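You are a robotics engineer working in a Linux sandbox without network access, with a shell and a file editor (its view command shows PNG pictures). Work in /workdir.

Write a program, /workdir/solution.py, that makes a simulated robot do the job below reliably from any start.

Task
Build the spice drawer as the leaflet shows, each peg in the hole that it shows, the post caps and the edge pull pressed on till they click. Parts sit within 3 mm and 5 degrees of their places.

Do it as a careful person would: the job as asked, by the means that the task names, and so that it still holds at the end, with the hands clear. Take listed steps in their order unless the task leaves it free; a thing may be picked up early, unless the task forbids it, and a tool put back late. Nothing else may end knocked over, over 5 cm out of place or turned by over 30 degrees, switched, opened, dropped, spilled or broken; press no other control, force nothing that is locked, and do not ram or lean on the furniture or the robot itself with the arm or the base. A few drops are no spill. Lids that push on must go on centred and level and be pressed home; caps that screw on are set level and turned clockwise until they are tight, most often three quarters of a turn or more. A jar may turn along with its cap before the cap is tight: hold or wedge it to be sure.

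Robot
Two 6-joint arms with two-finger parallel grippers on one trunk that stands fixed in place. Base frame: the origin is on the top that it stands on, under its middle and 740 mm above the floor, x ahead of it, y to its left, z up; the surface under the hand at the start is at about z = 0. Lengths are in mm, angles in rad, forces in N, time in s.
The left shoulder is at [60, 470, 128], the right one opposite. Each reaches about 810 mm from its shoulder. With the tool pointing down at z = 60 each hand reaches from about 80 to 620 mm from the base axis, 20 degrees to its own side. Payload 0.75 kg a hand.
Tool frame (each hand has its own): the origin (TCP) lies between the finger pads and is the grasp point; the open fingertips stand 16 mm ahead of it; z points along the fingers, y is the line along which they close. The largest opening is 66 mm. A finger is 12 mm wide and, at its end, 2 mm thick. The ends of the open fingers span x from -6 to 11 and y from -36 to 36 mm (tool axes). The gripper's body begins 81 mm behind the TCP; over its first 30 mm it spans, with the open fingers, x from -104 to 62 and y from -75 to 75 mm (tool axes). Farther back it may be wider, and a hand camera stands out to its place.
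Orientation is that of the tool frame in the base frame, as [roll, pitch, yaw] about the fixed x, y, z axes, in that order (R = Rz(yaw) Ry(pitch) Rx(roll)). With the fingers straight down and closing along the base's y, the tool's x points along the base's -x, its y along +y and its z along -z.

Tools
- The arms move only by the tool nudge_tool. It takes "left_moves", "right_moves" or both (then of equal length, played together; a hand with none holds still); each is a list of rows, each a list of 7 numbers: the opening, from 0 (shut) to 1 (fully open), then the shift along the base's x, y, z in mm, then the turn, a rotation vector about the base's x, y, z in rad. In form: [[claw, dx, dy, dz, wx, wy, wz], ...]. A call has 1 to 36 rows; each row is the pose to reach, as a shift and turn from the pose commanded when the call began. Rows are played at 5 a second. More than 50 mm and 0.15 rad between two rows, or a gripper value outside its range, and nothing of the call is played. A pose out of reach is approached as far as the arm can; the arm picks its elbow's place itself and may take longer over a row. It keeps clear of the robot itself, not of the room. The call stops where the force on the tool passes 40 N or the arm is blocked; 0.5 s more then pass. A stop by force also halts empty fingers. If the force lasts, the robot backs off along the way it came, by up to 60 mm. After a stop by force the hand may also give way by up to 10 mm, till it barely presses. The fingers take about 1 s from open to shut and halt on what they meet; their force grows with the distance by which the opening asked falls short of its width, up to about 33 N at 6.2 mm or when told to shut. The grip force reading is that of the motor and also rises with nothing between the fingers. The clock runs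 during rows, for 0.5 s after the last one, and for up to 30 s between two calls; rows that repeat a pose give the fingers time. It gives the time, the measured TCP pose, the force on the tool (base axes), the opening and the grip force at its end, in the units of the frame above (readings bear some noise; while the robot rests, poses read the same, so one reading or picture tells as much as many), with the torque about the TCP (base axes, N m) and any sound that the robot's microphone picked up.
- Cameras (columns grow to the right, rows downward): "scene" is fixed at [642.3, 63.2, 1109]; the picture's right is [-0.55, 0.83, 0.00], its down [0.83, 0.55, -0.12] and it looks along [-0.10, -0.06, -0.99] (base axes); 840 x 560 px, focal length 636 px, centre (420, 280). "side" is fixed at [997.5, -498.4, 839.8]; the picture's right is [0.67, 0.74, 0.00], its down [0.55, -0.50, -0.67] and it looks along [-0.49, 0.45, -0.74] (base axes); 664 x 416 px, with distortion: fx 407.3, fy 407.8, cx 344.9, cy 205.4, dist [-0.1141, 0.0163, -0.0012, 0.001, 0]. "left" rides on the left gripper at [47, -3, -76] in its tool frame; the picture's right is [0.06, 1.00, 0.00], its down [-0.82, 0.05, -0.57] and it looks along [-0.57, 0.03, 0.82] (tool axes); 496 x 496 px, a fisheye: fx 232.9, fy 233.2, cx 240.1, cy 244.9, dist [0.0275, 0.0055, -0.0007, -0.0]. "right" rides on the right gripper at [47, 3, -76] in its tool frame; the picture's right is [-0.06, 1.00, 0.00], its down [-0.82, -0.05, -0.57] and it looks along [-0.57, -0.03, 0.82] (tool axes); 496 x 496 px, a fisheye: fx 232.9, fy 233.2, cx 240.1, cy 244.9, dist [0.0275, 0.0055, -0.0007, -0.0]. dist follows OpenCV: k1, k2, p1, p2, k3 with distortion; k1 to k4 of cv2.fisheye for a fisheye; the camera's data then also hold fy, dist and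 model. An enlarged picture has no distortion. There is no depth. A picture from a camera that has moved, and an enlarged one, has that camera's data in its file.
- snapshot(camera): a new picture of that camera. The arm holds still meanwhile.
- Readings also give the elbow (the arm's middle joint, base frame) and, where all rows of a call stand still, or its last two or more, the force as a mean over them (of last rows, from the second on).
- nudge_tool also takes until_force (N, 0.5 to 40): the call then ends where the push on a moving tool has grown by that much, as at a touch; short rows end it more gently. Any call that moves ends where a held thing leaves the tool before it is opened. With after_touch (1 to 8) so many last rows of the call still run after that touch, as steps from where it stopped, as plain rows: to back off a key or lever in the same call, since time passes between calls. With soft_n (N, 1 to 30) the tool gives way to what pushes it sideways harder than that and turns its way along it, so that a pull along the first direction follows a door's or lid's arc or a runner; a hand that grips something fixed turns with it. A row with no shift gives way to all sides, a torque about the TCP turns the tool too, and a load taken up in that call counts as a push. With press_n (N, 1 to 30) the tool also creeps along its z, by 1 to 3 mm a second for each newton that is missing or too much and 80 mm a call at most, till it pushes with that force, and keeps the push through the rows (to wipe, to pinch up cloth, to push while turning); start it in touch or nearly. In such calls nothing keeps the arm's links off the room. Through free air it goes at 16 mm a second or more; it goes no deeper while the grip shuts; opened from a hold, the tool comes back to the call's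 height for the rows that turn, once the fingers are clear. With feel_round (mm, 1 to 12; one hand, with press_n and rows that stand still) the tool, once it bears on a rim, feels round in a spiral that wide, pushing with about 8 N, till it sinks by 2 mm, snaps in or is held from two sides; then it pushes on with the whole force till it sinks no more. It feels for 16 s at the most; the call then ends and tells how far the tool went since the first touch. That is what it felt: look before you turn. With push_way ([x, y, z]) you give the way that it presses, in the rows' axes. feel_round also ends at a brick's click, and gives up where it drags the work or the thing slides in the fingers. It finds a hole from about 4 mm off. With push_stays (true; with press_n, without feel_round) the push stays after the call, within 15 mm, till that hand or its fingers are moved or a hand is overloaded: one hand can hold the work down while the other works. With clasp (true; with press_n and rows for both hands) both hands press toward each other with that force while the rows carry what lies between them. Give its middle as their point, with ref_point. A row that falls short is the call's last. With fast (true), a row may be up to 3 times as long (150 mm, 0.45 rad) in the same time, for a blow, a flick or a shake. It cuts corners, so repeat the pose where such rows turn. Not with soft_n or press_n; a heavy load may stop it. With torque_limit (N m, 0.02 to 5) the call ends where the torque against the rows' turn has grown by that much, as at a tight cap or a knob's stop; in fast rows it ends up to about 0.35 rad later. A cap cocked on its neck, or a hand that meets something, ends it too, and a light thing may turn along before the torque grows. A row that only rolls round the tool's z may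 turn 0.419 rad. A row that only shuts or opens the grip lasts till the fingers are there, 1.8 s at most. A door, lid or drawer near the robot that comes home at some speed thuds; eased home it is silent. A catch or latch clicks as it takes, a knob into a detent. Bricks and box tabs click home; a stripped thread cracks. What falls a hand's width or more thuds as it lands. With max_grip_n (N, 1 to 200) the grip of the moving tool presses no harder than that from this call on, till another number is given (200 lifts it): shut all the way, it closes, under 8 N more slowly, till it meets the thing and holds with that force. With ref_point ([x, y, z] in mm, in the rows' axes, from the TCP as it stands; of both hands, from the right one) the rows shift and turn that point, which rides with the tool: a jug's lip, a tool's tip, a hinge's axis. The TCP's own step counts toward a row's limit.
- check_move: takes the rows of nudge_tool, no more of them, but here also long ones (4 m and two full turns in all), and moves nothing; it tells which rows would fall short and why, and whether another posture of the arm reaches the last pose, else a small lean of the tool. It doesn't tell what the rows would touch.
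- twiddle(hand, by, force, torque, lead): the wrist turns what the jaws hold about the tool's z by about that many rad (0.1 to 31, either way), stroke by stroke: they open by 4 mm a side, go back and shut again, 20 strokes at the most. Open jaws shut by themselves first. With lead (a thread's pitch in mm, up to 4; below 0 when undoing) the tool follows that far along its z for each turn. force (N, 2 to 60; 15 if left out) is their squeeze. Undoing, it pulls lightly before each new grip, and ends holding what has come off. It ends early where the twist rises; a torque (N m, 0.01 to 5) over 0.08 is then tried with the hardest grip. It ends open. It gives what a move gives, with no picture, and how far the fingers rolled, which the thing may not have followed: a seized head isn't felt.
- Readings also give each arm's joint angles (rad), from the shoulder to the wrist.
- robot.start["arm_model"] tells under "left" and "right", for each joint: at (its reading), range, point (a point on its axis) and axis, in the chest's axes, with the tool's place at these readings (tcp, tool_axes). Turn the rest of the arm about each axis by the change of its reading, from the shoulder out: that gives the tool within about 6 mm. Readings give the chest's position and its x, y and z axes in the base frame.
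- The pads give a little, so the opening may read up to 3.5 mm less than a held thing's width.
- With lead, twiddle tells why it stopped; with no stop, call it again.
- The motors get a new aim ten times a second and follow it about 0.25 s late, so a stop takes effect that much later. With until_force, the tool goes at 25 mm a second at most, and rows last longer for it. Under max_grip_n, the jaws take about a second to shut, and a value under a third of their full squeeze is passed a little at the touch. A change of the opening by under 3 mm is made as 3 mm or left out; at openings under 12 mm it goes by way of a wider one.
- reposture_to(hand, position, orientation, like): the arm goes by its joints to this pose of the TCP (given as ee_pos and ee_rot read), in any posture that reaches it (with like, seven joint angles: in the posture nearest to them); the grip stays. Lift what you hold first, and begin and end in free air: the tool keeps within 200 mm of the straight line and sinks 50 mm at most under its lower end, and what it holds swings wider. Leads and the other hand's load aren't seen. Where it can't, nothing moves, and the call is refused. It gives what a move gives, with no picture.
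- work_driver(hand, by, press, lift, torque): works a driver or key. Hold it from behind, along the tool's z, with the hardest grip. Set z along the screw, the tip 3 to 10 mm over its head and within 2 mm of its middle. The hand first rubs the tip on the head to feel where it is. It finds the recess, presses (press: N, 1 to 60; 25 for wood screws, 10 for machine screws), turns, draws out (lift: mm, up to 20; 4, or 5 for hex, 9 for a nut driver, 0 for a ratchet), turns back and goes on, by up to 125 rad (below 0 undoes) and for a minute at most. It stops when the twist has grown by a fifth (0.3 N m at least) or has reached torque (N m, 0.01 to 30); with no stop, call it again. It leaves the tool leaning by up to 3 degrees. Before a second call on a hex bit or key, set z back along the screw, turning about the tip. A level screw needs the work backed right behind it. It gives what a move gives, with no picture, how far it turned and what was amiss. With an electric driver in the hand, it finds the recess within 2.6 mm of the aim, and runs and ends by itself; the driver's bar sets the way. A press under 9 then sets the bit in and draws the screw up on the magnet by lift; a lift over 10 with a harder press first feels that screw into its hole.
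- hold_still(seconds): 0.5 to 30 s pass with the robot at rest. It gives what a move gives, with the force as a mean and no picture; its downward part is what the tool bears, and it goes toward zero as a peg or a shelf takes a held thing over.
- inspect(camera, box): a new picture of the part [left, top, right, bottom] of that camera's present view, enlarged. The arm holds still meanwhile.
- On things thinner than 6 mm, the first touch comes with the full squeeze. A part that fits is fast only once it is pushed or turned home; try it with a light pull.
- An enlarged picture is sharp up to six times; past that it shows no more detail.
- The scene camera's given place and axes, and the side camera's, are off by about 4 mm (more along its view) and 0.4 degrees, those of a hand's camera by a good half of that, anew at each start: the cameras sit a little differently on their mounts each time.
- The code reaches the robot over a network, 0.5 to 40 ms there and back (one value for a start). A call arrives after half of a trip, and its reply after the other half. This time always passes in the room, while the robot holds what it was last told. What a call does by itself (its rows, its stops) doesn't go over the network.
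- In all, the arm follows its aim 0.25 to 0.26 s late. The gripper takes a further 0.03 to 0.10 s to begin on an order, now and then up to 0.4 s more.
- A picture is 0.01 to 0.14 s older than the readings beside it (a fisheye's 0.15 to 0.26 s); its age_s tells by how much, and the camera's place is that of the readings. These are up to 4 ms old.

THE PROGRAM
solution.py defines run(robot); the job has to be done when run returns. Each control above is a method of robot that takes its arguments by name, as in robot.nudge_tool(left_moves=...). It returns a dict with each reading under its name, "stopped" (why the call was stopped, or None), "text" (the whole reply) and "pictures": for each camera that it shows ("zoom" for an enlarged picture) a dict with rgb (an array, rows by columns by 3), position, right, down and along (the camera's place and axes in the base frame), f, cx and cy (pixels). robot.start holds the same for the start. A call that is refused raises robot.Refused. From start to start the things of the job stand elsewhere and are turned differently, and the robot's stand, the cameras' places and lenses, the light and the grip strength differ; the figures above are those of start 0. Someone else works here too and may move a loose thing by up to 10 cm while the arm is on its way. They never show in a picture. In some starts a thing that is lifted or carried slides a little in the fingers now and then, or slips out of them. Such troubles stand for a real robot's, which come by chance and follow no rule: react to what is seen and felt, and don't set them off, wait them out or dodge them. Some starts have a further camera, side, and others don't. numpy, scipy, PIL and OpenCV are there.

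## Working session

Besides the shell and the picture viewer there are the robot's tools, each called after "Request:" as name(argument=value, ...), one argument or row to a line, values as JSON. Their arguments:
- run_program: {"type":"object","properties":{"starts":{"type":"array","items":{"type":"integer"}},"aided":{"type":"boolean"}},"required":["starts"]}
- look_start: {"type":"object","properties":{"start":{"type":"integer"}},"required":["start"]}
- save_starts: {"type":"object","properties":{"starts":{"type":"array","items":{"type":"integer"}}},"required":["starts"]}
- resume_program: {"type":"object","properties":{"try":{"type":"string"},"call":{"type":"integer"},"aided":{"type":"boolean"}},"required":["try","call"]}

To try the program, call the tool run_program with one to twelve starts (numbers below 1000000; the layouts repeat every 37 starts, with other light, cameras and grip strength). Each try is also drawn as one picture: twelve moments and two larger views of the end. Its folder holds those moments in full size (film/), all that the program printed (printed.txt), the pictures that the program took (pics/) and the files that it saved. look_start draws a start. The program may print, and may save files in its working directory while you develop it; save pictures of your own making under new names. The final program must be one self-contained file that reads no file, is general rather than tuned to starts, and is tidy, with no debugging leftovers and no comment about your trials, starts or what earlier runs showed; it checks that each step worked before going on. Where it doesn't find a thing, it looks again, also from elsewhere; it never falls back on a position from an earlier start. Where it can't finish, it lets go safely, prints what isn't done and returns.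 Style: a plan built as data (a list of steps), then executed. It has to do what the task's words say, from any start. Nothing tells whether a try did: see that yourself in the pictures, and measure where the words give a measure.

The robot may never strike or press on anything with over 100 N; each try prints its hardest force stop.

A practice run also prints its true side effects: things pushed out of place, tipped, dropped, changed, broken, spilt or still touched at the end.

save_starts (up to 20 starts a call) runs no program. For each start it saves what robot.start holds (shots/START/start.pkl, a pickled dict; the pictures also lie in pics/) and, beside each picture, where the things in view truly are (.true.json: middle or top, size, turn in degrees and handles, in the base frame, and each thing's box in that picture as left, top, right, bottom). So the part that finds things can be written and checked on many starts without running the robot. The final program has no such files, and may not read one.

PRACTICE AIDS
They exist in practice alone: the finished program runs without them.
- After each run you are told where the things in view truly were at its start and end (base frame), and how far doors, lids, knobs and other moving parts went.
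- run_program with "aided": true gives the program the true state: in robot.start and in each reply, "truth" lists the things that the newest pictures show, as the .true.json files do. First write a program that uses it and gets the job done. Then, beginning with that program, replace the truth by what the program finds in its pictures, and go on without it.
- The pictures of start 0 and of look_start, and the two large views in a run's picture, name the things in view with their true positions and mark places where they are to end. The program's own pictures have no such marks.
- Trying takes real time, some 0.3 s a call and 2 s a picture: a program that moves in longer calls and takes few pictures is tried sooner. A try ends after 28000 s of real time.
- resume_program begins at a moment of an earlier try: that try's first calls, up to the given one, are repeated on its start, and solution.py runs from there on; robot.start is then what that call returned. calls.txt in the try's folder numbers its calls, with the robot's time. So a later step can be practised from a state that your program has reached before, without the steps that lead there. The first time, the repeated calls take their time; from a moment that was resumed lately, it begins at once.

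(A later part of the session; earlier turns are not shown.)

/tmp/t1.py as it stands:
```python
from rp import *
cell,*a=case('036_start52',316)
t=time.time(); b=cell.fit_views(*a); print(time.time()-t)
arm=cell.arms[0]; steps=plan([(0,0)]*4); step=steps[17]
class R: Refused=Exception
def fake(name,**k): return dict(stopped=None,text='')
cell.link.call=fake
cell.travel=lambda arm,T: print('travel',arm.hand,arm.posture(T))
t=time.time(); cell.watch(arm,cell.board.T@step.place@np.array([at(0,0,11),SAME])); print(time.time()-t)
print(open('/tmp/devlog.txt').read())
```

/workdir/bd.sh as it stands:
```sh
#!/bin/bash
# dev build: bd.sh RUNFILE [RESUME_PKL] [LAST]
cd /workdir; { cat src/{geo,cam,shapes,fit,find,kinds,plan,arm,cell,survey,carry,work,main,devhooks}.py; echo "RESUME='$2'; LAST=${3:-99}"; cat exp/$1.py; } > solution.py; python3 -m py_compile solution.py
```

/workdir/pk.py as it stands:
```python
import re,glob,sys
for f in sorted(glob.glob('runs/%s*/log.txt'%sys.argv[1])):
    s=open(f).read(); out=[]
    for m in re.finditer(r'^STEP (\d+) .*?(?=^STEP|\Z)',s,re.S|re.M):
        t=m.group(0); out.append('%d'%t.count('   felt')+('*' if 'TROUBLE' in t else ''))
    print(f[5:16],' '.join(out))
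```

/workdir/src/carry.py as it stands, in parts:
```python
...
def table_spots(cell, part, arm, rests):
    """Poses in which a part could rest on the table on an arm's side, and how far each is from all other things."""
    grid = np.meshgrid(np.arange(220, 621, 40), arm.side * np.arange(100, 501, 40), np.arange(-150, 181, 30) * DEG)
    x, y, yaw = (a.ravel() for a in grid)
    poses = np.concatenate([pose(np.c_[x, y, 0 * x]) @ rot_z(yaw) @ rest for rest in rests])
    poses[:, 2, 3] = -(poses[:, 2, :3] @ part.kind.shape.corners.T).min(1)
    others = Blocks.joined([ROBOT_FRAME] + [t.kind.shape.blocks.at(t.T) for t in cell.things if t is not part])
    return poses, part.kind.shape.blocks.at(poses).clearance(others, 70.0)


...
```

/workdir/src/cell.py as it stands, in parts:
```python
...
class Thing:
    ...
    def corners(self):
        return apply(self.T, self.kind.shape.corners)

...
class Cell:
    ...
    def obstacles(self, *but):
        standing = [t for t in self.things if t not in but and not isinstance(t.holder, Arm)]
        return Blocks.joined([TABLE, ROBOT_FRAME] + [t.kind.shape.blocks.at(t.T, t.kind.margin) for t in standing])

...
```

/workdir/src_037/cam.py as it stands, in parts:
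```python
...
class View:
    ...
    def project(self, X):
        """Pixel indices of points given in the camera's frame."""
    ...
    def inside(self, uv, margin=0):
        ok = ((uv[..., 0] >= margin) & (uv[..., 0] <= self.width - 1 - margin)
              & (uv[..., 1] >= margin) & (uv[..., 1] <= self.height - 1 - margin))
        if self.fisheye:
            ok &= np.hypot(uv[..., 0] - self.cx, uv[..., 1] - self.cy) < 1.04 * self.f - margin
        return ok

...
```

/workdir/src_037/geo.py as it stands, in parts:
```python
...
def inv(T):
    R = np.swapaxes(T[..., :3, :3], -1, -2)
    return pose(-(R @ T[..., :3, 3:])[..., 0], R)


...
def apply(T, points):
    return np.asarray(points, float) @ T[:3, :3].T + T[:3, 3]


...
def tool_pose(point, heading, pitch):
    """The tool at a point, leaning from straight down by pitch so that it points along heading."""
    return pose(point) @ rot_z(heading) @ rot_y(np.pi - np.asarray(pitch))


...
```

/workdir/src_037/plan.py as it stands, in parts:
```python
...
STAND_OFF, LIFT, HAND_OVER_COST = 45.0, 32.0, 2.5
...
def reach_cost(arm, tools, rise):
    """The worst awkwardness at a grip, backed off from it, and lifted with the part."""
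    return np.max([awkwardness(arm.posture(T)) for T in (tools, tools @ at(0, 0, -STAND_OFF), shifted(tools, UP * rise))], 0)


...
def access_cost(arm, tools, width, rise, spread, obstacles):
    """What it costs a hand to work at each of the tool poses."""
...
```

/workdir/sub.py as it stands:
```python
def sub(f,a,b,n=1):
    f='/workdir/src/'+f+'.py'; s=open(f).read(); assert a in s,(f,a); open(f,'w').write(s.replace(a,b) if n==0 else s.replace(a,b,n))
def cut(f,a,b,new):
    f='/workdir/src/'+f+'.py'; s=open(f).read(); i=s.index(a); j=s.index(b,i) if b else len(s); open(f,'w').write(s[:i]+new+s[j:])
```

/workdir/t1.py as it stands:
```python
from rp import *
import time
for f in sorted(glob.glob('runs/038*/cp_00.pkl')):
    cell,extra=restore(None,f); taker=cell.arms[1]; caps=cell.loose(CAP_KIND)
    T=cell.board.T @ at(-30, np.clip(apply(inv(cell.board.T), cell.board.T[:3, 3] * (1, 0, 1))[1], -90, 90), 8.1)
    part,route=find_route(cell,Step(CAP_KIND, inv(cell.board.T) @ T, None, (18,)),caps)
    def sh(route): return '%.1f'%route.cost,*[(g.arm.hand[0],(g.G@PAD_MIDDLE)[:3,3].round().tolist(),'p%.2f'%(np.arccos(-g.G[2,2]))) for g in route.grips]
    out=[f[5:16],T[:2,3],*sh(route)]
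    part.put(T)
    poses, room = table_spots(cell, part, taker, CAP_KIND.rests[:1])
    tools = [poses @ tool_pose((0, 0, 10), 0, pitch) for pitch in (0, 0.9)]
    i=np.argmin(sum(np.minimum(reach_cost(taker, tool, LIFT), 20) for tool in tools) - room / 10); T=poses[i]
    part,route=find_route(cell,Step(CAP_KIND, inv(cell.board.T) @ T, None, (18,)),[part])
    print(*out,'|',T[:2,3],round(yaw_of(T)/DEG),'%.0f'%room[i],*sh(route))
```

```bash
cd /workdir && sed -n 260,500p src/work.py; cat src/main.py src/devhooks.py exp/run.py
```

```text
    job.bear([slant], end, 2.0)
    state(job, 'sunk', end)  #dev
    job.look(end)
    job.bear([shifted(slant, 6 * along)], end, 1.5, 1.5 * along)
    state(job, 'slid', end)  #dev
    job.bear([pose(2 * along)], np.zeros(3), 2.0, 1.0 * along)
    state(job, 'flat', end)  #dev
    job.look(end)
    press_home(job)


def press_down(cell, point, most):
    """Presses on a point of the drawer with shut fingertips, harder and harder up to a force, or till something clicks."""
    cell.park()
    heading, pitch, roll = (a.ravel() for a in np.meshgrid(np.arange(-180, 180, 10) * DEG, np.arange(0.2, 1.05, 0.1), (0, np.pi)))
    tips = np.c_[np.where(roll, -3.5, 7), 0 * roll, 16 + 0 * roll]
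    tools = tool_pose(point, heading, pitch) @ rot_z(roll) @ pose(-tips)
    costs = {arm: access_cost(arm, shifted(tools, UP * 12), 0, 30, 0, cell.obstacles()) + 2 * pitch for arm in cell.arms}
    arm = min(costs, key=lambda arm: costs[arm].min())
    if np.isinf(costs[arm].min()):
        return
    tool, tip, clicks = tools[costs[arm].argmin()], tips[costs[arm].argmin()], cell.link.clicks
    arm.grip(0)
    cell.travel_near(arm, [shifted(tool, UP * height) for height in (60, 35)])
    cell.believe(cell.from_hands({arm: around(point, 60)}, {}, cell.drawer))
    arrive(arm, shifted(tool, UP * 6), shifted(tool, UP * 20), 1.5)
    for force in np.arange(3, most + 1, 5):
        if cell.link.clicks > clicks or not arm.bear([tool], -UP * force, tip, speed=2):
            break
        log('   press', force, apply(arm.T, tip) - point, np.array(arm.reading('wrist_force')))  #dev
        tool = shifted(tool, -0.7 * (apply(arm.T, tip) - point) * (1, 1, 0))
    arm.relax()
    arm.go(shifted(arm.T, UP * 35), speed=6)
    arm.grip(66)


def top_of(part, T):
    """Where to press on a part at T: the middle of its top, or for a panel a point towards its higher end."""
    low, high = part.kind.shape.bounds
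    reach = 0.6 * high[0] * np.sign(T[2, 0]) if part.kind.long else 0
    return apply(T, (reach, 0, high[2]))


def check_fit(cell, arm, part):
    """Looks how a part that has been let go sits, and presses it down if it stands proud;
    if it isn't in its place even then, it counts as loose again."""
    place = part.T
    points = np.vstack([part.corners, around(place[:3, 3], 35)])
    for pressed in (False, True):
        body = cell.from_hands({arm: points, arm.other: points}, {part: SEATED}, cell.drawer, UNSEATED)[part]
        miss = as_vector(inv(place) @ body.T)
        log('  seat', part.kind.name, '%.2f/%d' % (body.score, body.count), vec(inv(place) @ body.T))  #dev
        if body.score < SEEN:
            cell.forget(part)
            break
        centred = norm(miss[:2]) < 4.5 and norm(miss[3:]) < 8 * DEG
        if centred and miss[2] < 2.8:
            return
        if pressed or not centred:
            part.put(body.T, cell.board)
            part.fitted = False
            break
        posts = {arm: arm.read_joints() for arm in cell.arms}
        press_down(cell, top_of(part, body.T), 13)
        cell.park()
        for watcher, post in posts.items():
            cell.travel(watcher, post)
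    raise Trouble(f"the {part.kind.name} didn't stay in its place")


def fit_part(cell, arm, step):
    """Fits the part that a hand holds, starting afresh where it snags; lets go and checks how it sits."""
    job = Fitting(cell, arm, step)
    while True:
        try:
            step.how(job)
            break
        except Snag as snag:
            log('SNAG', snag, 'call', CALLS[0])  #dev
            job.snags += 1
            job.draw_out()
            if job.snags == 3 or np.isinf(step.costs(cell, arm).min()):
                raise snag
    step.part, job.part.fitted = job.part, True
    release(cell, arm, job.goal, cell.board)
    check_fit(cell, arm, job.part)
    if step.dip and not job.clicked:
        press_down(cell, top_of(job.part, job.goal), 43)
    cell.park(arm.other, arm)


def share_caps(cell):
    """Passes caps across the bare drawer bottom till each hand has two on its own side of the table."""
    for _ in range(8):
        follow(cell, cell.board)
        caps = cell.loose(CAP_KIND)
        passing = [cap for cap in caps if cell.on_board(cap)]
        own = {arm: [cap for cap in caps if cap not in passing and cap.T[1, 3] * arm.side > 0] for arm in cell.arms}
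        taker = min(own, key=lambda arm: len(own[arm]))
        if passing:
            poses, room = table_spots(cell, passing[0], taker, CAP_KIND.rests[:1])
            tools = [poses @ tool_pose((0, 0, 10), 0, pitch) for pitch in (0, 0.9)]
            parts, T = passing, poses[np.argmin(sum(np.minimum(reach_cost(taker, tool, LIFT), 20) for tool in tools) - room / 10)]
        elif len(own[taker.other]) > 2:
            parts, T = own[taker.other], cell.board.T @ at(-30, np.clip(apply(inv(cell.board.T), cell.board.T[:3, 3] * (1, 0, 1))[1], -90, 90), 8.1)
        else:
            return
        step = Step(CAP_KIND, inv(cell.board.T) @ T, None, (18,))
        arm = fetch(cell, step, parts)
        put_down(cell, arm, T @ CAP_KIND.turns[step.costs(cell, arm).argmin()])
        cell.park()


# ---------------------------------------------------------------- sliding the drawer within reach

FINGERTIP, SQUEEZE = np.array([0.0, 0.0, 14.0]), 6.5


def stances(cell, steps):
    """Poses for the drawer near the one it first had, with a cost for how hard the steps that are left would be there; the best first."""
    start = cell.board.T
    poses = np.array([start] + [pose((x, y, 0)) @ cell.home @ rot_z(degrees * DEG)
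                                for x in (0, -10, -20, -30) for y in range(-24, 25, 12) for degrees in range(-24, 25, 3)])
    others = Blocks.joined([t.kind.shape.blocks.at(t.T) for t in cell.things if t not in cell.drawer])
    room = np.min([BOTTOM.blocks.at(np.array([blend(start, T, s) for T in poses])).clearance(others) for s in (0.5, 1)], 0)
    distance, angle = np.array([gap(start, T) for T in poses]).T
    cost = np.where(distance + angle > 1e-3, 1 + 2 * ramp(room, 10, 4) + 100 * (room < 3) + distance / 40 + angle, 0)
    built = [BOTTOM.blocks]
    for step in steps:
        if not step.done:
            G, width, weakness = step.kind.grips
            G = (step.kind.turns[:, None] @ G).reshape(-1, 4, 4)
            width, weakness = np.tile(width, len(step.kind.turns)), np.tile(weakness + step.kind.blindness(), len(step.kind.turns))
            some = cell.random.permutation(np.flatnonzero((G[:, 2, 2] < 0) & (weakness < 4)))[:500]
            weakness = weakness[some] + tightness(step.release @ G[some], width[some], RELEASE_SPREAD, Blocks.joined(built))
            grips = Grips(None, G[some], width[some], weakness).sample(120)
            least = np.min([(reach_cost(arm, poses[:, None] @ step.release @ grips.G, step.rise) + step.strain(arm, poses[:, None], grips.G)
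                             + grips.cost).min(1) for arm in cell.arms], 0)
            cost += np.minimum(least, 10) ** 2 / 4
        built.append(step.kind.shape.blocks.at(step.place))
    log('  stance', vec(inv(start) @ poses[cost.argmin()]), '%.1f' % cost.min(), 'room %.1f' % room[cost.argmin()], 'as is %.1f' % cost[(distance + angle).argmin()])  #dev
    return poses[np.argsort(cost)]


def pinch_poses(cell, goal):
    """For each hand, the tool's pose on the drawer bottom with its shut fingers just off the side edge; None if there is no room."""
    board, holds = cell.board, {}
    heading, pitch, roll = (a.ravel() for a in np.meshgrid(np.arange(-180, 180, 10) * DEG, np.arange(0.1, 1.05, 0.1), (0, np.pi)))
    skew = 40 * np.clip(yaw_of(inv(board.T) @ goal) / (10 * DEG), -1, 1)
    for arm, side in zip(cell.arms, SIDE.values()):
        tools = np.concatenate([tool_pose((x - side * skew, 148 * side, -10), heading, pitch) @ rot_z(roll) @ pose(-FINGERTIP) for x in (-40, -15, 10)])
        own = Blocks.joined([t.kind.shape.blocks.at(t.local if t.fitted else SAME) for t in cell.drawer])
        cost = tightness(shifted(tools, (0, 4 * side, 0)), np.zeros(len(tools)), 0, own) + 6 * (tools[:, 1, 2] * side + 0.45) ** 2
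        cost += np.max([access_cost(arm, blend(board.T, goal, s) @ tools, 0, 40, 0, cell.obstacles(*cell.drawer)) for s in (0, 0.5, 1)], 0)
        if np.isinf(cost.min()):
            return None
        holds[arm] = tools[cost.argmin()]
        log('  pinch', arm.hand, '%.1f' % cost.min(), apply(tools[cost.argmin()], FINGERTIP), tools[cost.argmin()][:3, 2] * 10)  #dev
    return holds


def slide_drawer(cell, goal, holds):
    """Pinches the drawer bottom by its side edges between both hands' fingertips and slides it to a new pose."""
    board, start = cell.board, cell.board.T
    for arm, hold in holds.items():
        beside = start @ shifted(hold, (0, 4 * arm.side, 0))
        arm.grip(0)
        cell.travel_near(arm, [beside @ at(0, 0, -back) for back in (70, STAND_OFF)])
        cell.believe(cell.from_hands({arm: around(apply(beside, FINGERTIP), 60)}, {}, cell.drawer + cell.fixtures))
        arm.go(beside @ at(0, 0, -STAND_OFF), beside, speed=6)
    drag = {arm: np.zeros(3) for arm in holds}

    def push(way, squeeze):
        aims = {arm: arm.aims_along(arm.joints_for(way @ hold), drag[arm] - way[:, :3, 1] * arm.side * squeeze, FINGERTIP) for arm, hold in holds.items()}
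        ran = play(cell.link, aims)
        log('  tips', [apply(inv(way[-1]) @ arm.T, FINGERTIP) for arm in holds], [np.array(arm.reading('wrist_force')) for arm in holds], [d.copy() for d in drag.values()])  #dev
        return ran

    holds = {arm: shifted(hold, (0, -6 * arm.side, 0)) for arm, hold in holds.items()}
    for squeeze in (1.0, SQUEEZE / 2, SQUEEZE):
        if not push(np.array([start] * 6), squeeze):
            raise Trouble("the arms met something as they took hold of the drawer bottom")
        if squeeze == SQUEEZE / 2:
            holds = {arm: inv(start) @ arm.T for arm in holds}
    tips, done = np.array([apply(hold, FINGERTIP) for hold in holds.values()]), 0.0
    for share in (0.2, 0.5, 0.8, 1, 1, 1):
        meant = blend(start, goal, share)
        ran = push(np.array([blend(start, goal, s) for s in np.linspace(done, share, 9)[1:]] + [meant]), SQUEEZE)
        now = np.array([apply(inv(meant) @ arm.T, FINGERTIP) for arm in holds])
        if abs(norm(now[0] - now[1]) - norm(tips[0] - tips[1])) > 14 or np.abs(now[:, 2] - tips[:, 2]).max() > 10:
            raise Trouble("the drawer bottom slipped from between the fingertips")
        swing = rot_z(np.cross(unit(tips[0] - tips[1]), unit(now[0] - now[1]))[2])
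        board.put(meant @ shifted(swing, (now - apply(swing, tips)).mean(0) * (1, 1, 0)))
        distance, angle = gap(board.T, goal)
        log('  slid', share, vec(inv(meant) @ board.T))  #dev
        if not ran or distance < 3 and angle < DEG:
            break
        for arm, tip in zip(holds, tips):
            drag[arm][:2] += 0.8 * np.linalg.solve(arm.give(FINGERTIP)[:2, :2], (apply(meant, tip) - apply(board.T, tip))[:2])
            drag[arm] *= min(1, 0.6 * SQUEEZE / max(norm(drag[arm]), 1e-9))
        done = share
    play(cell.link, {arm: arm.slack_aims() for arm in holds})
    for arm in holds:
        aside = shifted(arm.T, board.T[:3, 1] * 5 * arm.side)
        arm.go(aside, aside @ at(0, 0, -STAND_OFF), speed=6)
    cell.park()
    log('  believed', vec(inv(goal) @ board.T))  #dev
    look_round(cell)
    log('  seen', vec(inv(goal) @ board.T))  #dev


def bring_within_reach(cell, steps):
    """Slides the drawer, if need be, to where the steps that are left can best be done."""
    for _ in range(3):
        for goal in stances(cell, steps)[:12]:
            if max(gap(goal, cell.board.T)) < 1e-3:
                return
            holds = pinch_poses(cell, goal)
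            if holds:
                slide_drawer(cell, goal, holds)
                break


# ---------------------------------------------------------------- the job

ATTEMPTS = 6


@dataclass
class Chore:
    """A step that fits no part."""
    aim: str
    action: object
    done: bool = False

    def __str__(self):
        return self.aim

    def do(self, cell):
        self.action(cell)
        self.done = True


def plan(holes):
    """The leaflet's steps; places are in the frame of the drawer bottom, with x to its front."""
    corners = [at(108, -128), at(108, 128, 0, 90), at(-108, -128, 0, -90), at(-108, 128, 0, 180)]
    uprights = [Step(PEG_KIND, at(x, y), push_in, (11.2,)) for x, y in holes] + [Step(POST_KIND, corner, push_in, (13.7,)) for corner in corners]
    rest = [Step(RIBBED_KIND, at(0, -128), slide_in, (80,)),
            Step(PLAIN_KIND, at(0, 128), slide_in, (80,)),
            Step(FRONT_KIND, at(108, 0, 0, 90), slide_in, (80,)),
            Step(BACK_KIND, at(-108, 0, 0, -90), slide_in, (80,)),
            Step(LONG_KIND, at(-2.5, 0, 0, 180), slide_in, (70, 52), drop=10),
            *[Step(SHORT_KIND, at(x, -64, 0, 90), slide_in, (70, 53), drop=10) for x in (-35, 35)],
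            *[Step(CAP_KIND, shifted(corner, UP * POST_HEIGHT), cap_on, (8,), dip=10 * DEG) for corner in corners],
            Step(PULL_KIND, at(108, 0, NOTCH_HEIGHT), pull_on, (10,), dip=5 * DEG)]
    return [Chore("the caps laid out", share_caps), *uprights,
            Chore("the drawer within reach", lambda cell: bring_within_reach(cell, rest)), *rest, Chore("a last look", look_round)]


def take_stock(cell):
    """Finds everything on the table and calibrates the arms; gives the holes for the pegs."""
    clear_the_view(cell)
    cell.board = seek(cell, BOTTOM_KIND, find_board)
    seek(cell, LEAFLET_KIND, find_leaflet)
    seek(cell, RACK_KIND, find_holder, RACK_TOP, 3)
    seek(cell, TRAY_KIND, find_holder, TRAY_TOP, 8)
    look_round(cell)
    for arm in cell.arms:
        insist(cell, calibrate, arm)
    for kind in STOCK:
        if cell.lacks(kind):
            seek(cell, kind, find_part)
    return seek(cell, LEAFLET_KIND, read_leaflet)


def withdraw(cell):
    """Takes the strain off the arms and brings them out of the way, with what they still hold."""
    for arm in cell.arms:
        arm.relax()
        if arm.load and not arm.holds:
            cell.forget(arm.load)
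            arm.load = None
        if not arm.load and arm.width > 66 * arm.claw + 2:
            arm.grip(arm.width + RELEASE_SPREAD, rows=2)
        cell.back_off(arm)
    cell.park()


def insist(cell, action, *more):
    """Tries an action till it works, taking stock anew after each trouble."""
    for attempt in range(1, ATTEMPTS + 1):
        try:
            if attempt > 1:
                withdraw(cell)
                look_round(cell)
            return action(cell, *more)
        except Trouble as trouble:
            log('TROUBLE', trouble, 'call', CALLS[0])  #dev
            if attempt == ATTEMPTS:
                raise
            print(f"Trying again, as {trouble}.")


def advance(cell, steps):
    """Does the first step that isn't done; that may be an earlier one whose part has come loose."""
    step = next(step for step in steps if not step.done)
    if any(arm.load and arm.load.kind is not getattr(step, "kind", None) for arm in cell.arms):
        let_go(cell)
    try:
        step.do(cell)
    except NoWay:
        let_go(cell)
        bring_within_reach(cell, [s for s in steps if isinstance(s, Step)])
        raise


def let_go(cell):
    withdraw(cell)
    for arm in cell.arms:
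        if arm.load:
            set_down(cell, arm)
    cell.park()


def run(robot):
    cell, steps = Cell(robot), None
    try:
        steps = plan(take_stock(cell))
        for _ in range(len(steps) + ATTEMPTS):
            if not all(step.done for step in steps):
                insist(cell, advance, steps)
    except Trouble as trouble:
        print(f"Stopped, as {trouble}.")
        try:
            let_go(cell)
        except Trouble as more:
            print(f"The hands couldn't be cleared, as {more}.")
    undone = ["the whole drawer"] if steps is None else [str(step) for step in steps if not step.done]
    print("Not done: " + "; ".join(undone) if undone else "The spice drawer is built.")

import pickle, os, time, traceback
np.set_printoptions(precision=1, suppress=True, linewidth=220)
LOG=open(os.environ.get('DEVLOG','log.txt'),'w'); T0=time.time(); CALLS=[0]; SHOT=[0]; PICDIR=os.environ.get('DEVPIC','seen'); os.makedirs(PICDIR,exist_ok=True)
TRUTH=[]
def log(*a): print(*a,file=LOG,flush=True)
def vec(T): d=as_vector(T); return np.r_[d[:3],d[3:]/DEG]
def called(name,arguments,reply):
    CALLS[0]+=1
    if reply.get('truth'): TRUTH[:]=reply['truth']
    extra=[l[:260] for l in reply['text'].split('\n') if l.strip() and not l.startswith(('left_','right_','time','chest','Picture','picture'))]
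    if name not in('snapshot','inspect') and (reply.get('stopped') or any(k in reply['text'] for k in('heard','short'))): log('   !',CALLS[0],name,[e for e in extra if 'joints allow' not in e])
def overlay(sight,view,scale=1):
    im=np.ascontiguousarray((255*(view.rgb[...,::-1]/255.)**.7).astype(np.uint8))
    if scale!=1: im=cv2.resize(im,None,fx=scale,fy=scale,interpolation=cv2.INTER_CUBIC)
    for b in sight.bodies:
        if not b.used: continue
        P,D=sight.outline(b,view,6/scale)
        if not len(P): continue
        _,uv,n=sight.normals(b,view,P,D); pl,st=sight.steps(view,uv,n,3)
        for p,o in zip(uv,((st>FAINT*1.5)&(np.abs(pl)<1.3)).any(1)):
            q=np.round((p+.5)*scale-.5).astype(int); im[q[1]:q[1]+2,q[0]:q[0]+2]=(0,255,0) if o else (255,0,255)
    return im
def shown(tag,sight,bodies,free,cell):
    SHOT[0]+=1; ims=[overlay(sight,v,1 if v.width>600 or len(sight.views)>2 else 1.3) for v in sight.views]
    cv2.imwrite('%s/%03d.jpg'%(PICDIR,SHOT[0]),np.hstack(ims),[1,85])
    txt=[]
    for t,b in bodies.items():
        if isinstance(t,str):
            if b.sigma is not None: txt.append('cam%s %s'%(t[0],vec(inv(cell.eye(t))@b.T)))
        elif b.used and t is None: txt.append('%.2f/%d %s'%(b.score,b.count,vec(b.T)))
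        elif b.used and b.count:
            s='%s %.2f/%d'%(t.kind.name.split()[0],b.score,b.count)
            if t not in free and t.kind is not BOTTOM_KIND and (b.score>.4 or b.count<40): continue
            if t in free:
                before=inv(t.holder.camera_in_tool)@t.local if b.carrier else t.T; s+=' %s'%vec(inv(before@b.pivot)@b.T@b.pivot)
                s+=truly(t,b.placed)
            txt.append(s)
    log('  #%d'%SHOT[0],tag,*txt)
KINDS={k.name:k for k in list(globals().values()) if isinstance(k,Kind)}
ARM_KEYS='mount error sightings bias aim meant aim_known trim push lead claw load_width grasp'.split()
def snapshot_state(cell):
    def ref(h): return None if h is None else h.hand if isinstance(h,Arm) else cell.things.index(h)
    return dict(things=[(t.kind.name,t.local,ref(t.holder),t.fitted) for t in cell.things],board=ref(cell.board),scene=cell.scene,wood=cell.wood,home=cell.home,calls=CALLS[0],
        now={k:v for k,v in cell.link.now.items() if k not in('pictures','text','arm_model','truth')},
        lenses={k:dict(v.__dict__,cache={},rgb=None) for k,v in cell.link.lenses.items()},
        arms={h:dict({k:getattr(a,k) for k in ARM_KEYS},load=ref(a.load)) for h,a in zip(SIDE,cell.arms)})
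def checkpoint(cell,tag,**extra):
    pickle.dump(dict(snapshot_state(cell),extra=extra),open('cp_%s.pkl'%tag,'wb'))
    log('== checkpoint',tag,'call',CALLS[0],'robot time',cell.link.now['time'],'real %.0f'%(time.time()-T0),'cpu %.0f'%time.process_time())
def dump(cell,views,free,used,offsets):
    if os.environ.get('DEVLOG'): return
    import hashlib; ix=cell.things.index
    pickle.dump(dict(snapshot_state(cell),views=[dict(v.__dict__,cache={},rgb=hashlib.md5(np.ascontiguousarray(v.rgb).tobytes()).hexdigest()) for v in views],
        free={ix(t):s for t,s in free.items()},used=[ix(t) for t in used],offsets=next((k for k,v in globals().items() if v is offsets and v is not None),None)),open('%s/%03d.pkl'%(PICDIR,SHOT[0]+1),'wb'))
def restore(robot,path):
    d=pickle.load(open(path,'rb')); cell=Cell.__new__(Cell); L=cell.link=Link.__new__(Link); L.robot=robot; L.clicks=0; L.now=dict(robot.start if robot else d['now']); L.lenses={}
    for k,v in d['lenses'].items(): L.lenses[k]=View.__new__(View); L.lenses[k].__dict__.update(v)
    cell.arms=[Arm(L,h) for h in SIDE]; arms=dict(zip(SIDE,cell.arms)); cell.arms[0].other,cell.arms[1].other=cell.arms[::-1]; cell.scene,cell.wood,cell.random=d['scene'],d['wood'],np.random.default_rng(0); CALLS[0]=d['calls']
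    cell.things=[Thing(KINDS[k],T) for k,T,_,_ in d['things']]
    def ref(h): return None if h is None else arms[h] if isinstance(h,str) else cell.things[h]
    for t,(_,_,h,f) in zip(cell.things,d['things']): t.holder,t.fitted=ref(h),f
    for h,a in arms.items(): a.grasp=SAME; a.__dict__.update(d['arms'][h]); a.load=ref(a.load)
    cell.board=ref(d['board']); cell.home=d.get('home',cell.board.T); cell.last_views=[]
    if not isinstance(cell.wood,dict): cell.wood={'scene':cell.wood}
    return cell,d.get('extra',d)
MISSES=[]
def missed(arm,miss):
    d=(jacobian(arm.meant)@miss)[:3]; MISSES.append((arm.hand,arm.load.kind.name if arm.load else '',arm.meant,miss,arm.trim,d))
    if norm(d)>3.5: log('   miss',arm.hand[0],d,(miss*1e3).round())
def truly(t,W):
    same=[x for x in TRUTH if t.kind.name in x['name']]
    if not same: return ''
    m=apply(W,t.kind.shape.middle); x=min(same,key=lambda x:norm(x['centre']-m))
    return ' err%s'%(m-x['centre'])

def run(robot):
    try:
        if RESUME: cell,extra=restore(robot,RESUME); holes,first=extra['holes'],extra['next']
        else:
            cell=Cell(robot); holes=take_stock(cell); first=0; checkpoint(cell,'00',holes=holes,next=0)
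            log('holes',holes); log('things',*[(t.kind.name,apply(t.T,t.kind.shape.middle)) for t in cell.things if t.kind in (PEG_KIND,FRONT_KIND)])
        steps=plan(holes)
        for step in steps[:first]:
            if isinstance(step,Step): step.part=min([t for t in cell.things if t.kind is step.kind and t.fitted],key=lambda t:gap(t.local,step.place)[0])
            else: step.done=True
        def first_undone(): return next((i for i,s in enumerate(steps) if not s.done),99)
        for _ in range(30):
            i=first_undone()
            if i>=LAST: break
            log('STEP',i,steps[i])
            insist(cell,advance,steps)
            checkpoint(cell,'%02d'%first_undone(),holes=holes,next=first_undone())
        print('reached',first_undone())
    except Exception: log(traceback.format_exc()); print(traceback.format_exc()[-300:])
    pickle.dump(MISSES,open('misses.pkl','wb'))
```

```bash
cd /workdir && cat > e1.py <<'EOF'
from sub import *
sub('work','''            tools = [poses @ tool_pose((0, 0, 10), 0, pitch) for pitch in (0, 0.9)]
            parts, T = passing, poses[np.argmin(sum(np.minimum(reach_cost(taker, tool, LIFT), 20) for tool in tools) - room / 10)]
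''','''            costs = [access_cost(taker, poses @ tool_pose((0, 0, 20), 0, pitch), 66, LIFT, 0, cell.obstacles()) for pitch in (0, 0.9)]
            parts, T = passing, poses[np.argmin(np.minimum(costs, 20).sum(0) - room / 10)]
''')
sub('carry','np.arange(100, 501, 40)','np.arange(180, 501, 40)')
EOF
./py e1.py && ./bd.sh run "" 99 && sed -i 's|    tools = \[poses @ tool_pose((0, 0, 10), 0, pitch) for pitch in (0, 0.9)\]|    costs = [access_cost(taker, poses @ tool_pose((0, 0, 20), 0, pitch), 66, LIFT, 0, cell.obstacles()) for pitch in (0, 0.9)]|; s|i=np.argmin(sum(np.minimum(reach_cost(taker, tool, LIFT), 20) for tool in tools) - room / 10)|i=np.argmin(np.minimum(costs, 20).sum(0) - room / 10)|' t1.py && time ./py t1.py
```

```text
038_start53 [453.1   0.5] 4.9 ('l', [0.0, 0.0, 6.0], 'p0.65') | [ 260. -420.] 90 67 4.8 ('r', [0.0, 0.0, 6.0], 'p0.92')
038_start54 [446.8  -4.1] 4.9 ('l', [0.0, 0.0, 6.0], 'p0.92') | [ 260. -500.] -90 70 4.8 ('r', [0.0, 0.0, 6.0], 'p0.92')
038_start55 [451.6   0.9] 4.6 ('l', [0.0, 0.0, 6.0], 'p0.92') | [ 260. -500.] 90 62 4.9 ('r', [0.0, 0.0, 6.0], 'p0.65')
038_start57 [508.4   3.1] 4.6 ('l', [0.0, 0.0, 6.0], 'p0.92') | [ 260. -380.] 150 43 5.4 ('r', [0.0, 0.0, 6.0], 'p0.79')
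038_start58 [423.4   2.3] 4.5 ('l', [0.0, 0.0, 5.0], 'p1.05') | [ 260. -500.] 60 22 5.0 ('r', [-0.0, 0.0, 6.0], 'p0.52')
038_start59 [432.5  -0.3] 4.9 ('l', [0.0, 0.0, 6.0], 'p0.65') | [ 460. -500.] 90 -8 6.0 ('r', [-0.0, -9.0, 6.0], 'p0.92')
038_start60 [447.1  -2.1] 4.9 ('l', [0.0, 0.0, 6.0], 'p0.92') | [ 500. -500.] 90 38 4.6 ('r', [0.0, 0.0, 6.0], 'p0.92')
038_start61 [458.3  -3.1] 4.9 ('l', [0.0, 0.0, 6.0], 'p0.65') | [ 260. -420.] 90 70 4.8 ('r', [0.0, 0.0, 6.0], 'p0.92')
038_start62 [441.4   1.9] 4.9 ('l', [0.0, 0.0, 6.0], 'p0.65') | [ 260. -500.] 60 24 4.9 ('r', [-0.0, 0.0, 6.0], 'p0.65')
038_start63 [510.5   1.9] 5.1 ('l', [0.0, 0.0, 6.0], 'p0.92') | [ 260. -380.] 90 70 4.8 ('r', [0.0, 0.0, 6.0], 'p0.92')
038_start64 [495.8   1.4] 5.2 ('l', [0.0, 0.0, 6.0], 'p0.79') | [ 340. -500.] 90 70 4.6 ('r', [0.0, 0.0, 6.0], 'p0.92')
real	0m27.487s
user	0m49.706s
sys	0m4.375s
```

```bash
cd /workdir && cat > e1.py <<'EOF'
from sub import *
sub('work','''np.minimum(costs, 20).sum(0) - room / 10)]''','''np.minimum(costs, 20).sum(0) - room / 10 + 100 * (room < 15))]''')
EOF
./py e1.py && ./bd.sh run "" 99 && sed -i 's|sum(0) - room / 10)|sum(0) - room / 10 + 100 * (room < 15))|' t1.py && time ./py t1.py; ls runs/038_start59/ runs/038_start59/seen | head -40
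```

```text
038_start53 [453.1   0.5] 4.9 ('l', [0.0, 0.0, 6.0], 'p0.65') | [ 260. -420.] 90 67 4.8 ('r', [0.0, 0.0, 6.0], 'p0.92')
038_start54 [446.8  -4.1] 4.9 ('l', [0.0, 0.0, 6.0], 'p0.92') | [ 260. -500.] -90 70 4.8 ('r', [0.0, 0.0, 6.0], 'p0.92')
038_start55 [451.6   0.9] 4.6 ('l', [0.0, 0.0, 6.0], 'p0.92') | [ 260. -500.] 90 62 4.9 ('r', [0.0, 0.0, 6.0], 'p0.65')
038_start57 [508.4   3.1] 4.6 ('l', [0.0, 0.0, 6.0], 'p0.92') | [ 260. -380.] 150 43 5.4 ('r', [0.0, 0.0, 6.0], 'p0.79')
038_start58 [423.4   2.3] 4.5 ('l', [0.0, 0.0, 5.0], 'p1.05') | [ 260. -500.] 60 22 5.0 ('r', [-0.0, 0.0, 6.0], 'p0.52')
038_start59 [432.5  -0.3] 4.9 ('l', [0.0, 0.0, 6.0], 'p0.65') | [ 260. -340.] 180 36 5.1 ('r', [0.0, 3.0, 5.0], 'p0.39')
038_start60 [447.1  -2.1] 4.9 ('l', [0.0, 0.0, 6.0], 'p0.92') | [ 500. -500.] 90 38 4.6 ('r', [0.0, 0.0, 6.0], 'p0.92')
038_start61 [458.3  -3.1] 4.9 ('l', [0.0, 0.0, 6.0], 'p0.65') | [ 260. -420.] 90 70 4.8 ('r', [0.0, 0.0, 6.0], 'p0.92')
038_start62 [441.4   1.9] 4.9 ('l', [0.0, 0.0, 6.0], 'p0.65') | [ 260. -500.] 60 24 4.9 ('r', [-0.0, 0.0, 6.0], 'p0.65')
038_start63 [510.5   1.9] 5.1 ('l', [0.0, 0.0, 6.0], 'p0.92') | [ 260. -380.] 90 70 4.8 ('r', [0.0, 0.0, 6.0], 'p0.92')
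038_start64 [495.8   1.4] 5.2 ('l', [0.0, 0.0, 6.0], 'p0.79') | [ 340. -500.] 90 70 4.6 ('r', [0.0, 0.0, 6.0], 'p0.92')
runs/038_start59/:
calls.txt
cp_00.pkl
cp_01.pkl
cp_02.pkl
cp_03.pkl
cp_04.pkl
cp_05.pkl
cp_06.pkl
cp_07.pkl
cp_08.pkl
cp_09.pkl
cp_10.pkl
cp_11.pkl
film
film.png
index.pkl
log.txt
misses.pkl
pics
printed.txt
seen
solution.py

runs/038_start59/seen:
001.jpg
002.jpg
003.jpg
004.jpg
005.jpg
006.jpg
007.jpg
008.jpg
009.jpg
010.jpg
011.jpg
012.jpg
013.jpg
014.jpg
015.jpg
real	0m26.958s
user	0m49.311s
sys	0m3.905s
```

```bash
cd /workdir && cat > e1.py <<'EOF'
from sub import *
sub('carry','''    poses[:, 2, 3] = -(poses[:, 2, :3] @ part.kind.shape.corners.T).min(1)
''','''    poses[:, 2, 3] = -(poses[:, 2, :3] @ part.kind.shape.corners.T).min(1)
    lens = cell.link.lenses["scene"]
    poses = poses[lens.inside(lens.project(apply(inv(cell.scene), poses[:, :3, 3])), 35)]
''')
sub('carry','on the table on an arm\'s side, and how far','on the table on an arm\'s side and in view from above, and how far')
EOF
./py e1.py && ./bd.sh run "" 99 && time ./py t1.py
```

```text
038_start53 [453.1   0.5] 4.9 ('l', [0.0, 0.0, 6.0], 'p0.65') | [ 260. -420.] 90 67 4.8 ('r', [0.0, 0.0, 6.0], 'p0.92')
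038_start54 [446.8  -4.1] 4.9 ('l', [0.0, 0.0, 6.0], 'p0.92') | [ 260. -500.] -90 70 4.8 ('r', [0.0, 0.0, 6.0], 'p0.92')
038_start55 [451.6   0.9] 4.6 ('l', [0.0, 0.0, 6.0], 'p0.92') | [ 260. -500.] 90 62 4.9 ('r', [0.0, 0.0, 6.0], 'p0.65')
038_start57 [508.4   3.1] 4.6 ('l', [0.0, 0.0, 6.0], 'p0.92') | [ 260. -380.] 150 43 5.4 ('r', [0.0, 0.0, 6.0], 'p0.79')
038_start58 [423.4   2.3] 4.5 ('l', [0.0, 0.0, 5.0], 'p1.05') | [ 260. -500.] 60 22 5.0 ('r', [-0.0, 0.0, 6.0], 'p0.52')
038_start59 [432.5  -0.3] 4.9 ('l', [0.0, 0.0, 6.0], 'p0.65') | [ 260. -340.] 180 36 5.1 ('r', [0.0, 3.0, 5.0], 'p0.39')
038_start60 [447.1  -2.1] 4.9 ('l', [0.0, 0.0, 6.0], 'p0.92') | [ 500. -500.] 90 38 4.6 ('r', [0.0, 0.0, 6.0], 'p0.92')
038_start61 [458.3  -3.1] 4.9 ('l', [0.0, 0.0, 6.0], 'p0.65') | [ 260. -420.] 90 70 4.8 ('r', [0.0, 0.0, 6.0], 'p0.92')
038_start62 [441.4   1.9] 4.9 ('l', [0.0, 0.0, 6.0], 'p0.65') | [ 260. -500.] 60 24 4.9 ('r', [-0.0, 0.0, 6.0], 'p0.65')
038_start63 [510.5   1.9] 5.1 ('l', [0.0, 0.0, 6.0], 'p0.92') | [ 260. -380.] 90 70 4.8 ('r', [0.0, 0.0, 6.0], 'p0.92')
038_start64 [495.8   1.4] 5.2 ('l', [0.0, 0.0, 6.0], 'p0.79') | [ 340. -500.] 90 70 4.6 ('r', [0.0, 0.0, 6.0], 'p0.92')
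real	0m26.780s
user	0m48.595s
sys	0m4.247s
```

Request:
run_program(
  starts=[53,55],
  aided=true,
)

```text
start 53: the program ran to its end; ended at 1843 s after 1444 calls; force stops 0; side effects: none; picture: runs/040_start53/film.png
truly, at the start (base frame, mm): drawer bottom middle [490.0, -52.0, 11.0], turned 89.0 degrees; corner post middle [410.0, 144.0, 52.0], turned 90.0 degrees; corner post middle [410.0, 198.0, 52.0], turned 90.0 degrees; corner post middle [410.0, 252.0, 52.0], turned 90.0 degrees; corner post middle [410.0, 306.0, 52.0], turned 90.0 degrees; jar peg middle [642.0, -37.0, 34.0], turned 166.0 degrees; jar peg middle [480.0, 198.0, 41.0], turned 90.0 degrees; jar peg middle [480.0, 252.0, 41.0], turned 90.0 degrees; jar peg middle [322.0, 183.0, 34.0], turned 52.0 degrees; short divider middle [625.0, -460.0, 36.0], turned 90.0 degrees; short divider middle [625.0, -310.0, 36.0], turned 90.0 degrees; long divider middle [572.0, -385.0, 36.0], turned 90.0 degrees; plain side panel middle [525.0, -385.0, 44.0], turned 90.0 degrees; ribbed side panel middle [477.0, -385.0, 44.0], turned 90.0 degrees; back panel middle [427.0, -385.0, 44.0], turned 90.0 degrees; oak front panel middle [372.0, -385.0, 44.0], turned 90.0 degrees
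truly, at the end (base frame, mm): drawer bottom middle [464.0, -66.0, 11.0], turned 85.0 degrees; corner post middle [368.0, 72.0, 55.0], turned -95.0 degrees; corner post middle [345.0, -186.0, 56.0], turned -6.0 degrees; corner post middle [584.0, 52.0, 55.0], turned 175.0 degrees; corner post middle [560.0, -206.0, 56.0], turned 85.0 degrees; jar peg middle [532.0, -42.0, 44.0], turned -168.0 degrees; jar peg middle [405.0, 4.0, 44.0], turned 84.0 degrees; jar peg middle [445.0, -34.0, 44.0], turned 175.0 degrees; jar peg middle [495.0, 30.0, 44.0], turned 106.0 degrees; short divider middle [625.0, -460.0, 36.0], turned 90.0 degrees; short divider middle [424.0, -130.0, 69.0], turned 85.0 degrees; long divider middle [463.0, -67.0, 49.0], turned 175.0 degrees; plain side panel middle [476.0, 62.0, 57.0], turned 175.0 degrees; ribbed side panel middle [453.0, -194.0, 57.0], turned 175.0 degrees; back panel middle [359.0, -56.0, 57.0], turned 85.0 degrees; oak front panel middle [570.0, -75.0, 57.0], turned 85.0 degrees
Trying again, as the short divider didn't stay in its place.
Trying again, as there is no way to get a short divider to its place.
Trying again, as there is no way to get a short divider to its place.
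Trying again, as there is no way to get a short divider to its place.
Trying again, as there is no way to get a short divider to its place.
 or parts), self)
                   ~~~~~^^^^^^^^^^^^^^^^^^^^^^^^^^^^^^^^^^^^^^^^^^^^^^^^^^^^^^^^^^^^^^^^^^^^^^
  File "solution.py", line 1979, in fetch
    raise NoWay(f"there is no way to get a {step.kind.name} to its place")
<run_path>.NoWay: there is no way to get a short divider to its place

start 55: the program ran to its end; ended at 2440 s after 1649 calls; force stops 0; side effects: none; picture: runs/040_start55/film.png
truly, at the start (base frame, mm): drawer bottom middle [478.0, -45.0, 11.0], turned 88.0 degrees; corner post middle [410.0, 194.0, 52.0], turned 90.0 degrees; corner post middle [410.0, 248.0, 52.0], turned 90.0 degrees; corner post middle [410.0, 302.0, 52.0], turned 90.0 degrees; corner post middle [410.0, 356.0, 52.0], turned 90.0 degrees; jar peg middle [628.0, -83.0, 34.0], turned -65.0 degrees; jar peg middle [480.0, 248.0, 41.0], turned 90.0 degrees; jar peg middle [480.0, 302.0, 41.0], turned 90.0 degrees; jar peg middle [682.0, 263.0, 34.0], turned -118.0 degrees; short divider middle [625.0, -410.0, 36.0], turned 90.0 degrees; short divider middle [625.0, -260.0, 36.0], turned 90.0 degrees; long divider middle [572.0, -335.0, 36.0], turned 90.0 degrees; plain side panel middle [525.0, -335.0, 44.0], turned 90.0 degrees; ribbed side panel middle [477.0, -335.0, 44.0], turned 90.0 degrees; back panel middle [427.0, -335.0, 44.0], turned 90.0 degrees; oak front panel middle [314.0, -393.0, 35.0], turned -67.0 degrees
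truly, at the end (base frame, mm): drawer bottom middle [452.0, -42.0, 11.0], turned 79.0 degrees; corner post middle [371.0, 105.0, 55.0], turned -101.0 degrees; corner post middle [321.0, -146.0, 55.0], turned -11.0 degrees; corner post middle [583.0, 63.0, 55.0], turned 169.0 degrees; corner post middle [533.0, -189.0, 55.0], turned 79.0 degrees; jar peg middle [522.0, -25.0, 44.0], turned -16.0 degrees; jar peg middle [400.0, 34.0, 44.0], turned 79.0 degrees; jar peg middle [437.0, -8.0, 44.0], turned -176.0 degrees; jar peg middle [493.0, 50.0, 44.0], turned 140.0 degrees; short divider middle [406.0, -97.0, 49.0], turned 79.0 degrees; short divider middle [474.0, -111.0, 49.0], turned 79.0 degrees; long divider middle [449.0, -44.0, 49.0], turned 168.0 degrees; plain side panel middle [477.0, 84.0, 57.0], turned 169.0 degrees; ribbed side panel middle [428.0, -165.0, 57.0], turned 168.0 degrees; back panel middle [349.0, -20.0, 57.0], turned 79.0 degrees; oak front panel middle [555.0, -63.0, 57.0], turned 79.0 degrees
Trying again, as the cap isn't where it was.
Trying again, as there is no way to get a cap to its place.
Trying again, as there is no way to get a cap to its place.
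Trying again, as there is no way to get a cap to its place.
Trying again, as there is no way to get a cap to its place.
ard(part)] or parts), self)
                   ~~~~~^^^^^^^^^^^^^^^^^^^^^^^^^^^^^^^^^^^^^^^^^^^^^^^^^^^^^^^^^^^^^^^^^^^^^^
  File "solution.py", line 1979, in fetch
    raise NoWay(f"there is no way to get a {step.kind.name} to its place")
<run_path>.NoWay: there is no way to get a cap to its place
```

```bash
cd /workdir; cat f.sh t.sh; ./py pk.py 040; grep -n "TROUBLE\|SNAG\|checkpoint" runs/040_start53/log.txt | cut -c1-150; grep -n "TROUBLE\|SNAG\|checkpoint" runs/040_start55/log.txt | cut -c1-150
```

```text
#!/bin/bash
sed -n "/^STEP $2 /,/^== checkpoint/p" /workdir/runs/$1/log.txt | grep -v "above\|fit scene\|follow\|   miss" | sed -E 's/ +/ /g; s/\[ /[/g; s/\. / /g; s/\.\]/]/g; s/ \]/]/g' | cut -c1-${3:-170}
#!/bin/bash
# t.sh RUN CALL [before] [width]: the log lines that lead up to the trouble at that call
grep -v "above\|fit scene\|follow\|   miss" /workdir/runs/$1/log.txt | grep -B ${3:-14} -A ${5:-0} "TROUBLE.*call $2\$" | sed -E 's/ cam[lr] \[[^]]*\]//g; s/ +/ /g; s/\[ /[/g; s/\. / /g; s/\.\]/]/g; s/ \]/]/g' | cut -c1-${4:-170}
040_start53 0 1 1 2 1 1 1 3 2 0 2 2 2 4 5 4*
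040_start55 0 1 2 1 1 1 1 3 2 0 2 2 6 2 4 4 4 0 0 0 0*
52:== checkpoint 00 call 60 robot time 79.3 real 86 cpu 21
82:== checkpoint 01 call 137 robot time 227.7 real 203 cpu 33
109:== checkpoint 02 call 188 robot time 296.2 real 269 cpu 41
136:== checkpoint 03 call 239 robot time 368.8 real 340 cpu 51
168:== checkpoint 04 call 302 robot time 448.7 real 418 cpu 61
190:== checkpoint 05 call 346 robot time 507.6 real 479 cpu 71
219:== checkpoint 06 call 410 robot time 602.6 real 581 cpu 84
245:== checkpoint 07 call 460 robot time 676.9 real 665 cpu 96
284:== checkpoint 08 call 534 robot time 778.6 real 780 cpu 112
318:== checkpoint 09 call 599 robot time 870.0 real 885 cpu 127
413:== checkpoint 10 call 702 robot time 997.8 real 1124 cpu 159
451:== checkpoint 11 call 772 robot time 1100.8 real 1263 cpu 180
494:== checkpoint 12 call 864 robot time 1238.8 real 1437 cpu 200
532:== checkpoint 13 call 934 robot time 1330.0 real 1576 cpu 220
582:== checkpoint 14 call 1028 robot time 1455.8 real 1772 cpu 252
647:== checkpoint 15 call 1152 robot time 1617.9 real 2076 cpu 301
701:TROUBLE the short divider didn't stay in its place call 1255
738:TROUBLE there is no way to get a short divider to its place call 1296
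774:TROUBLE there is no way to get a short divider to its place call 1333
810:TROUBLE there is no way to get a short divider to its place call 1370
846:TROUBLE there is no way to get a short divider to its place call 1407
882:TROUBLE there is no way to get a short divider to its place call 1444
53:== checkpoint 00 call 61 robot time 85.7 real 96 cpu 29
83:== checkpoint 01 call 138 robot time 236.1 real 214 cpu 40
108:== checkpoint 02 call 185 robot time 297.4 real 273 cpu 48
142:== checkpoint 03 call 249 robot time 381.8 real 361 cpu 59
165:== checkpoint 04 call 295 robot time 441.1 real 423 cpu 67
189:== checkpoint 05 call 343 robot time 505.6 real 489 cpu 77
219:== checkpoint 06 call 409 robot time 600.8 real 595 cpu 89
244:== checkpoint 07 call 456 robot time 669.0 real 672 cpu 101
285:== checkpoint 08 call 542 robot time 790.8 real 806 cpu 120
318:== checkpoint 09 call 606 robot time 879.0 real 907 cpu 135
412:== checkpoint 10 call 707 robot time 1078.9 real 1174 cpu 166
450:== checkpoint 11 call 778 robot time 1174.1 real 1316 cpu 186
491:== checkpoint 12 call 867 robot time 1309.6 real 1487 cpu 207
561:== checkpoint 13 call 1018 robot time 1526.3 real 1788 cpu 245
598:== checkpoint 14 call 1088 robot time 1624.9 real 1950 cpu 272
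653:== checkpoint 15 call 1194 robot time 1761.5 real 2185 cpu 319
709:== checkpoint 16 call 1301 robot time 1901.4 real 2416 cpu 364
764:== checkpoint 17 call 1408 robot time 2043.7 real 2658 cpu 414
792:== checkpoint 18 call 1452 robot time 2123.1 real 2766 cpu 432
821:== checkpoint 19 call 1499 robot time 2206.0 real 2881 cpu 448
850:== checkpoint 20 call 1547 robot time 2297.3 real 2998 cpu 461
859:TROUBLE the cap isn't where it was call 1556
906:TROUBLE there is no way to get a cap to its place call 1605
919:TROUBLE there is no way to get a cap to its place call 1616
932:TROUBLE there is no way to get a cap to its place call 1627
945:TROUBLE there is no way to get a cap to its place call 1638
958:TROUBLE there is no way to get a cap to its place call 1649
```

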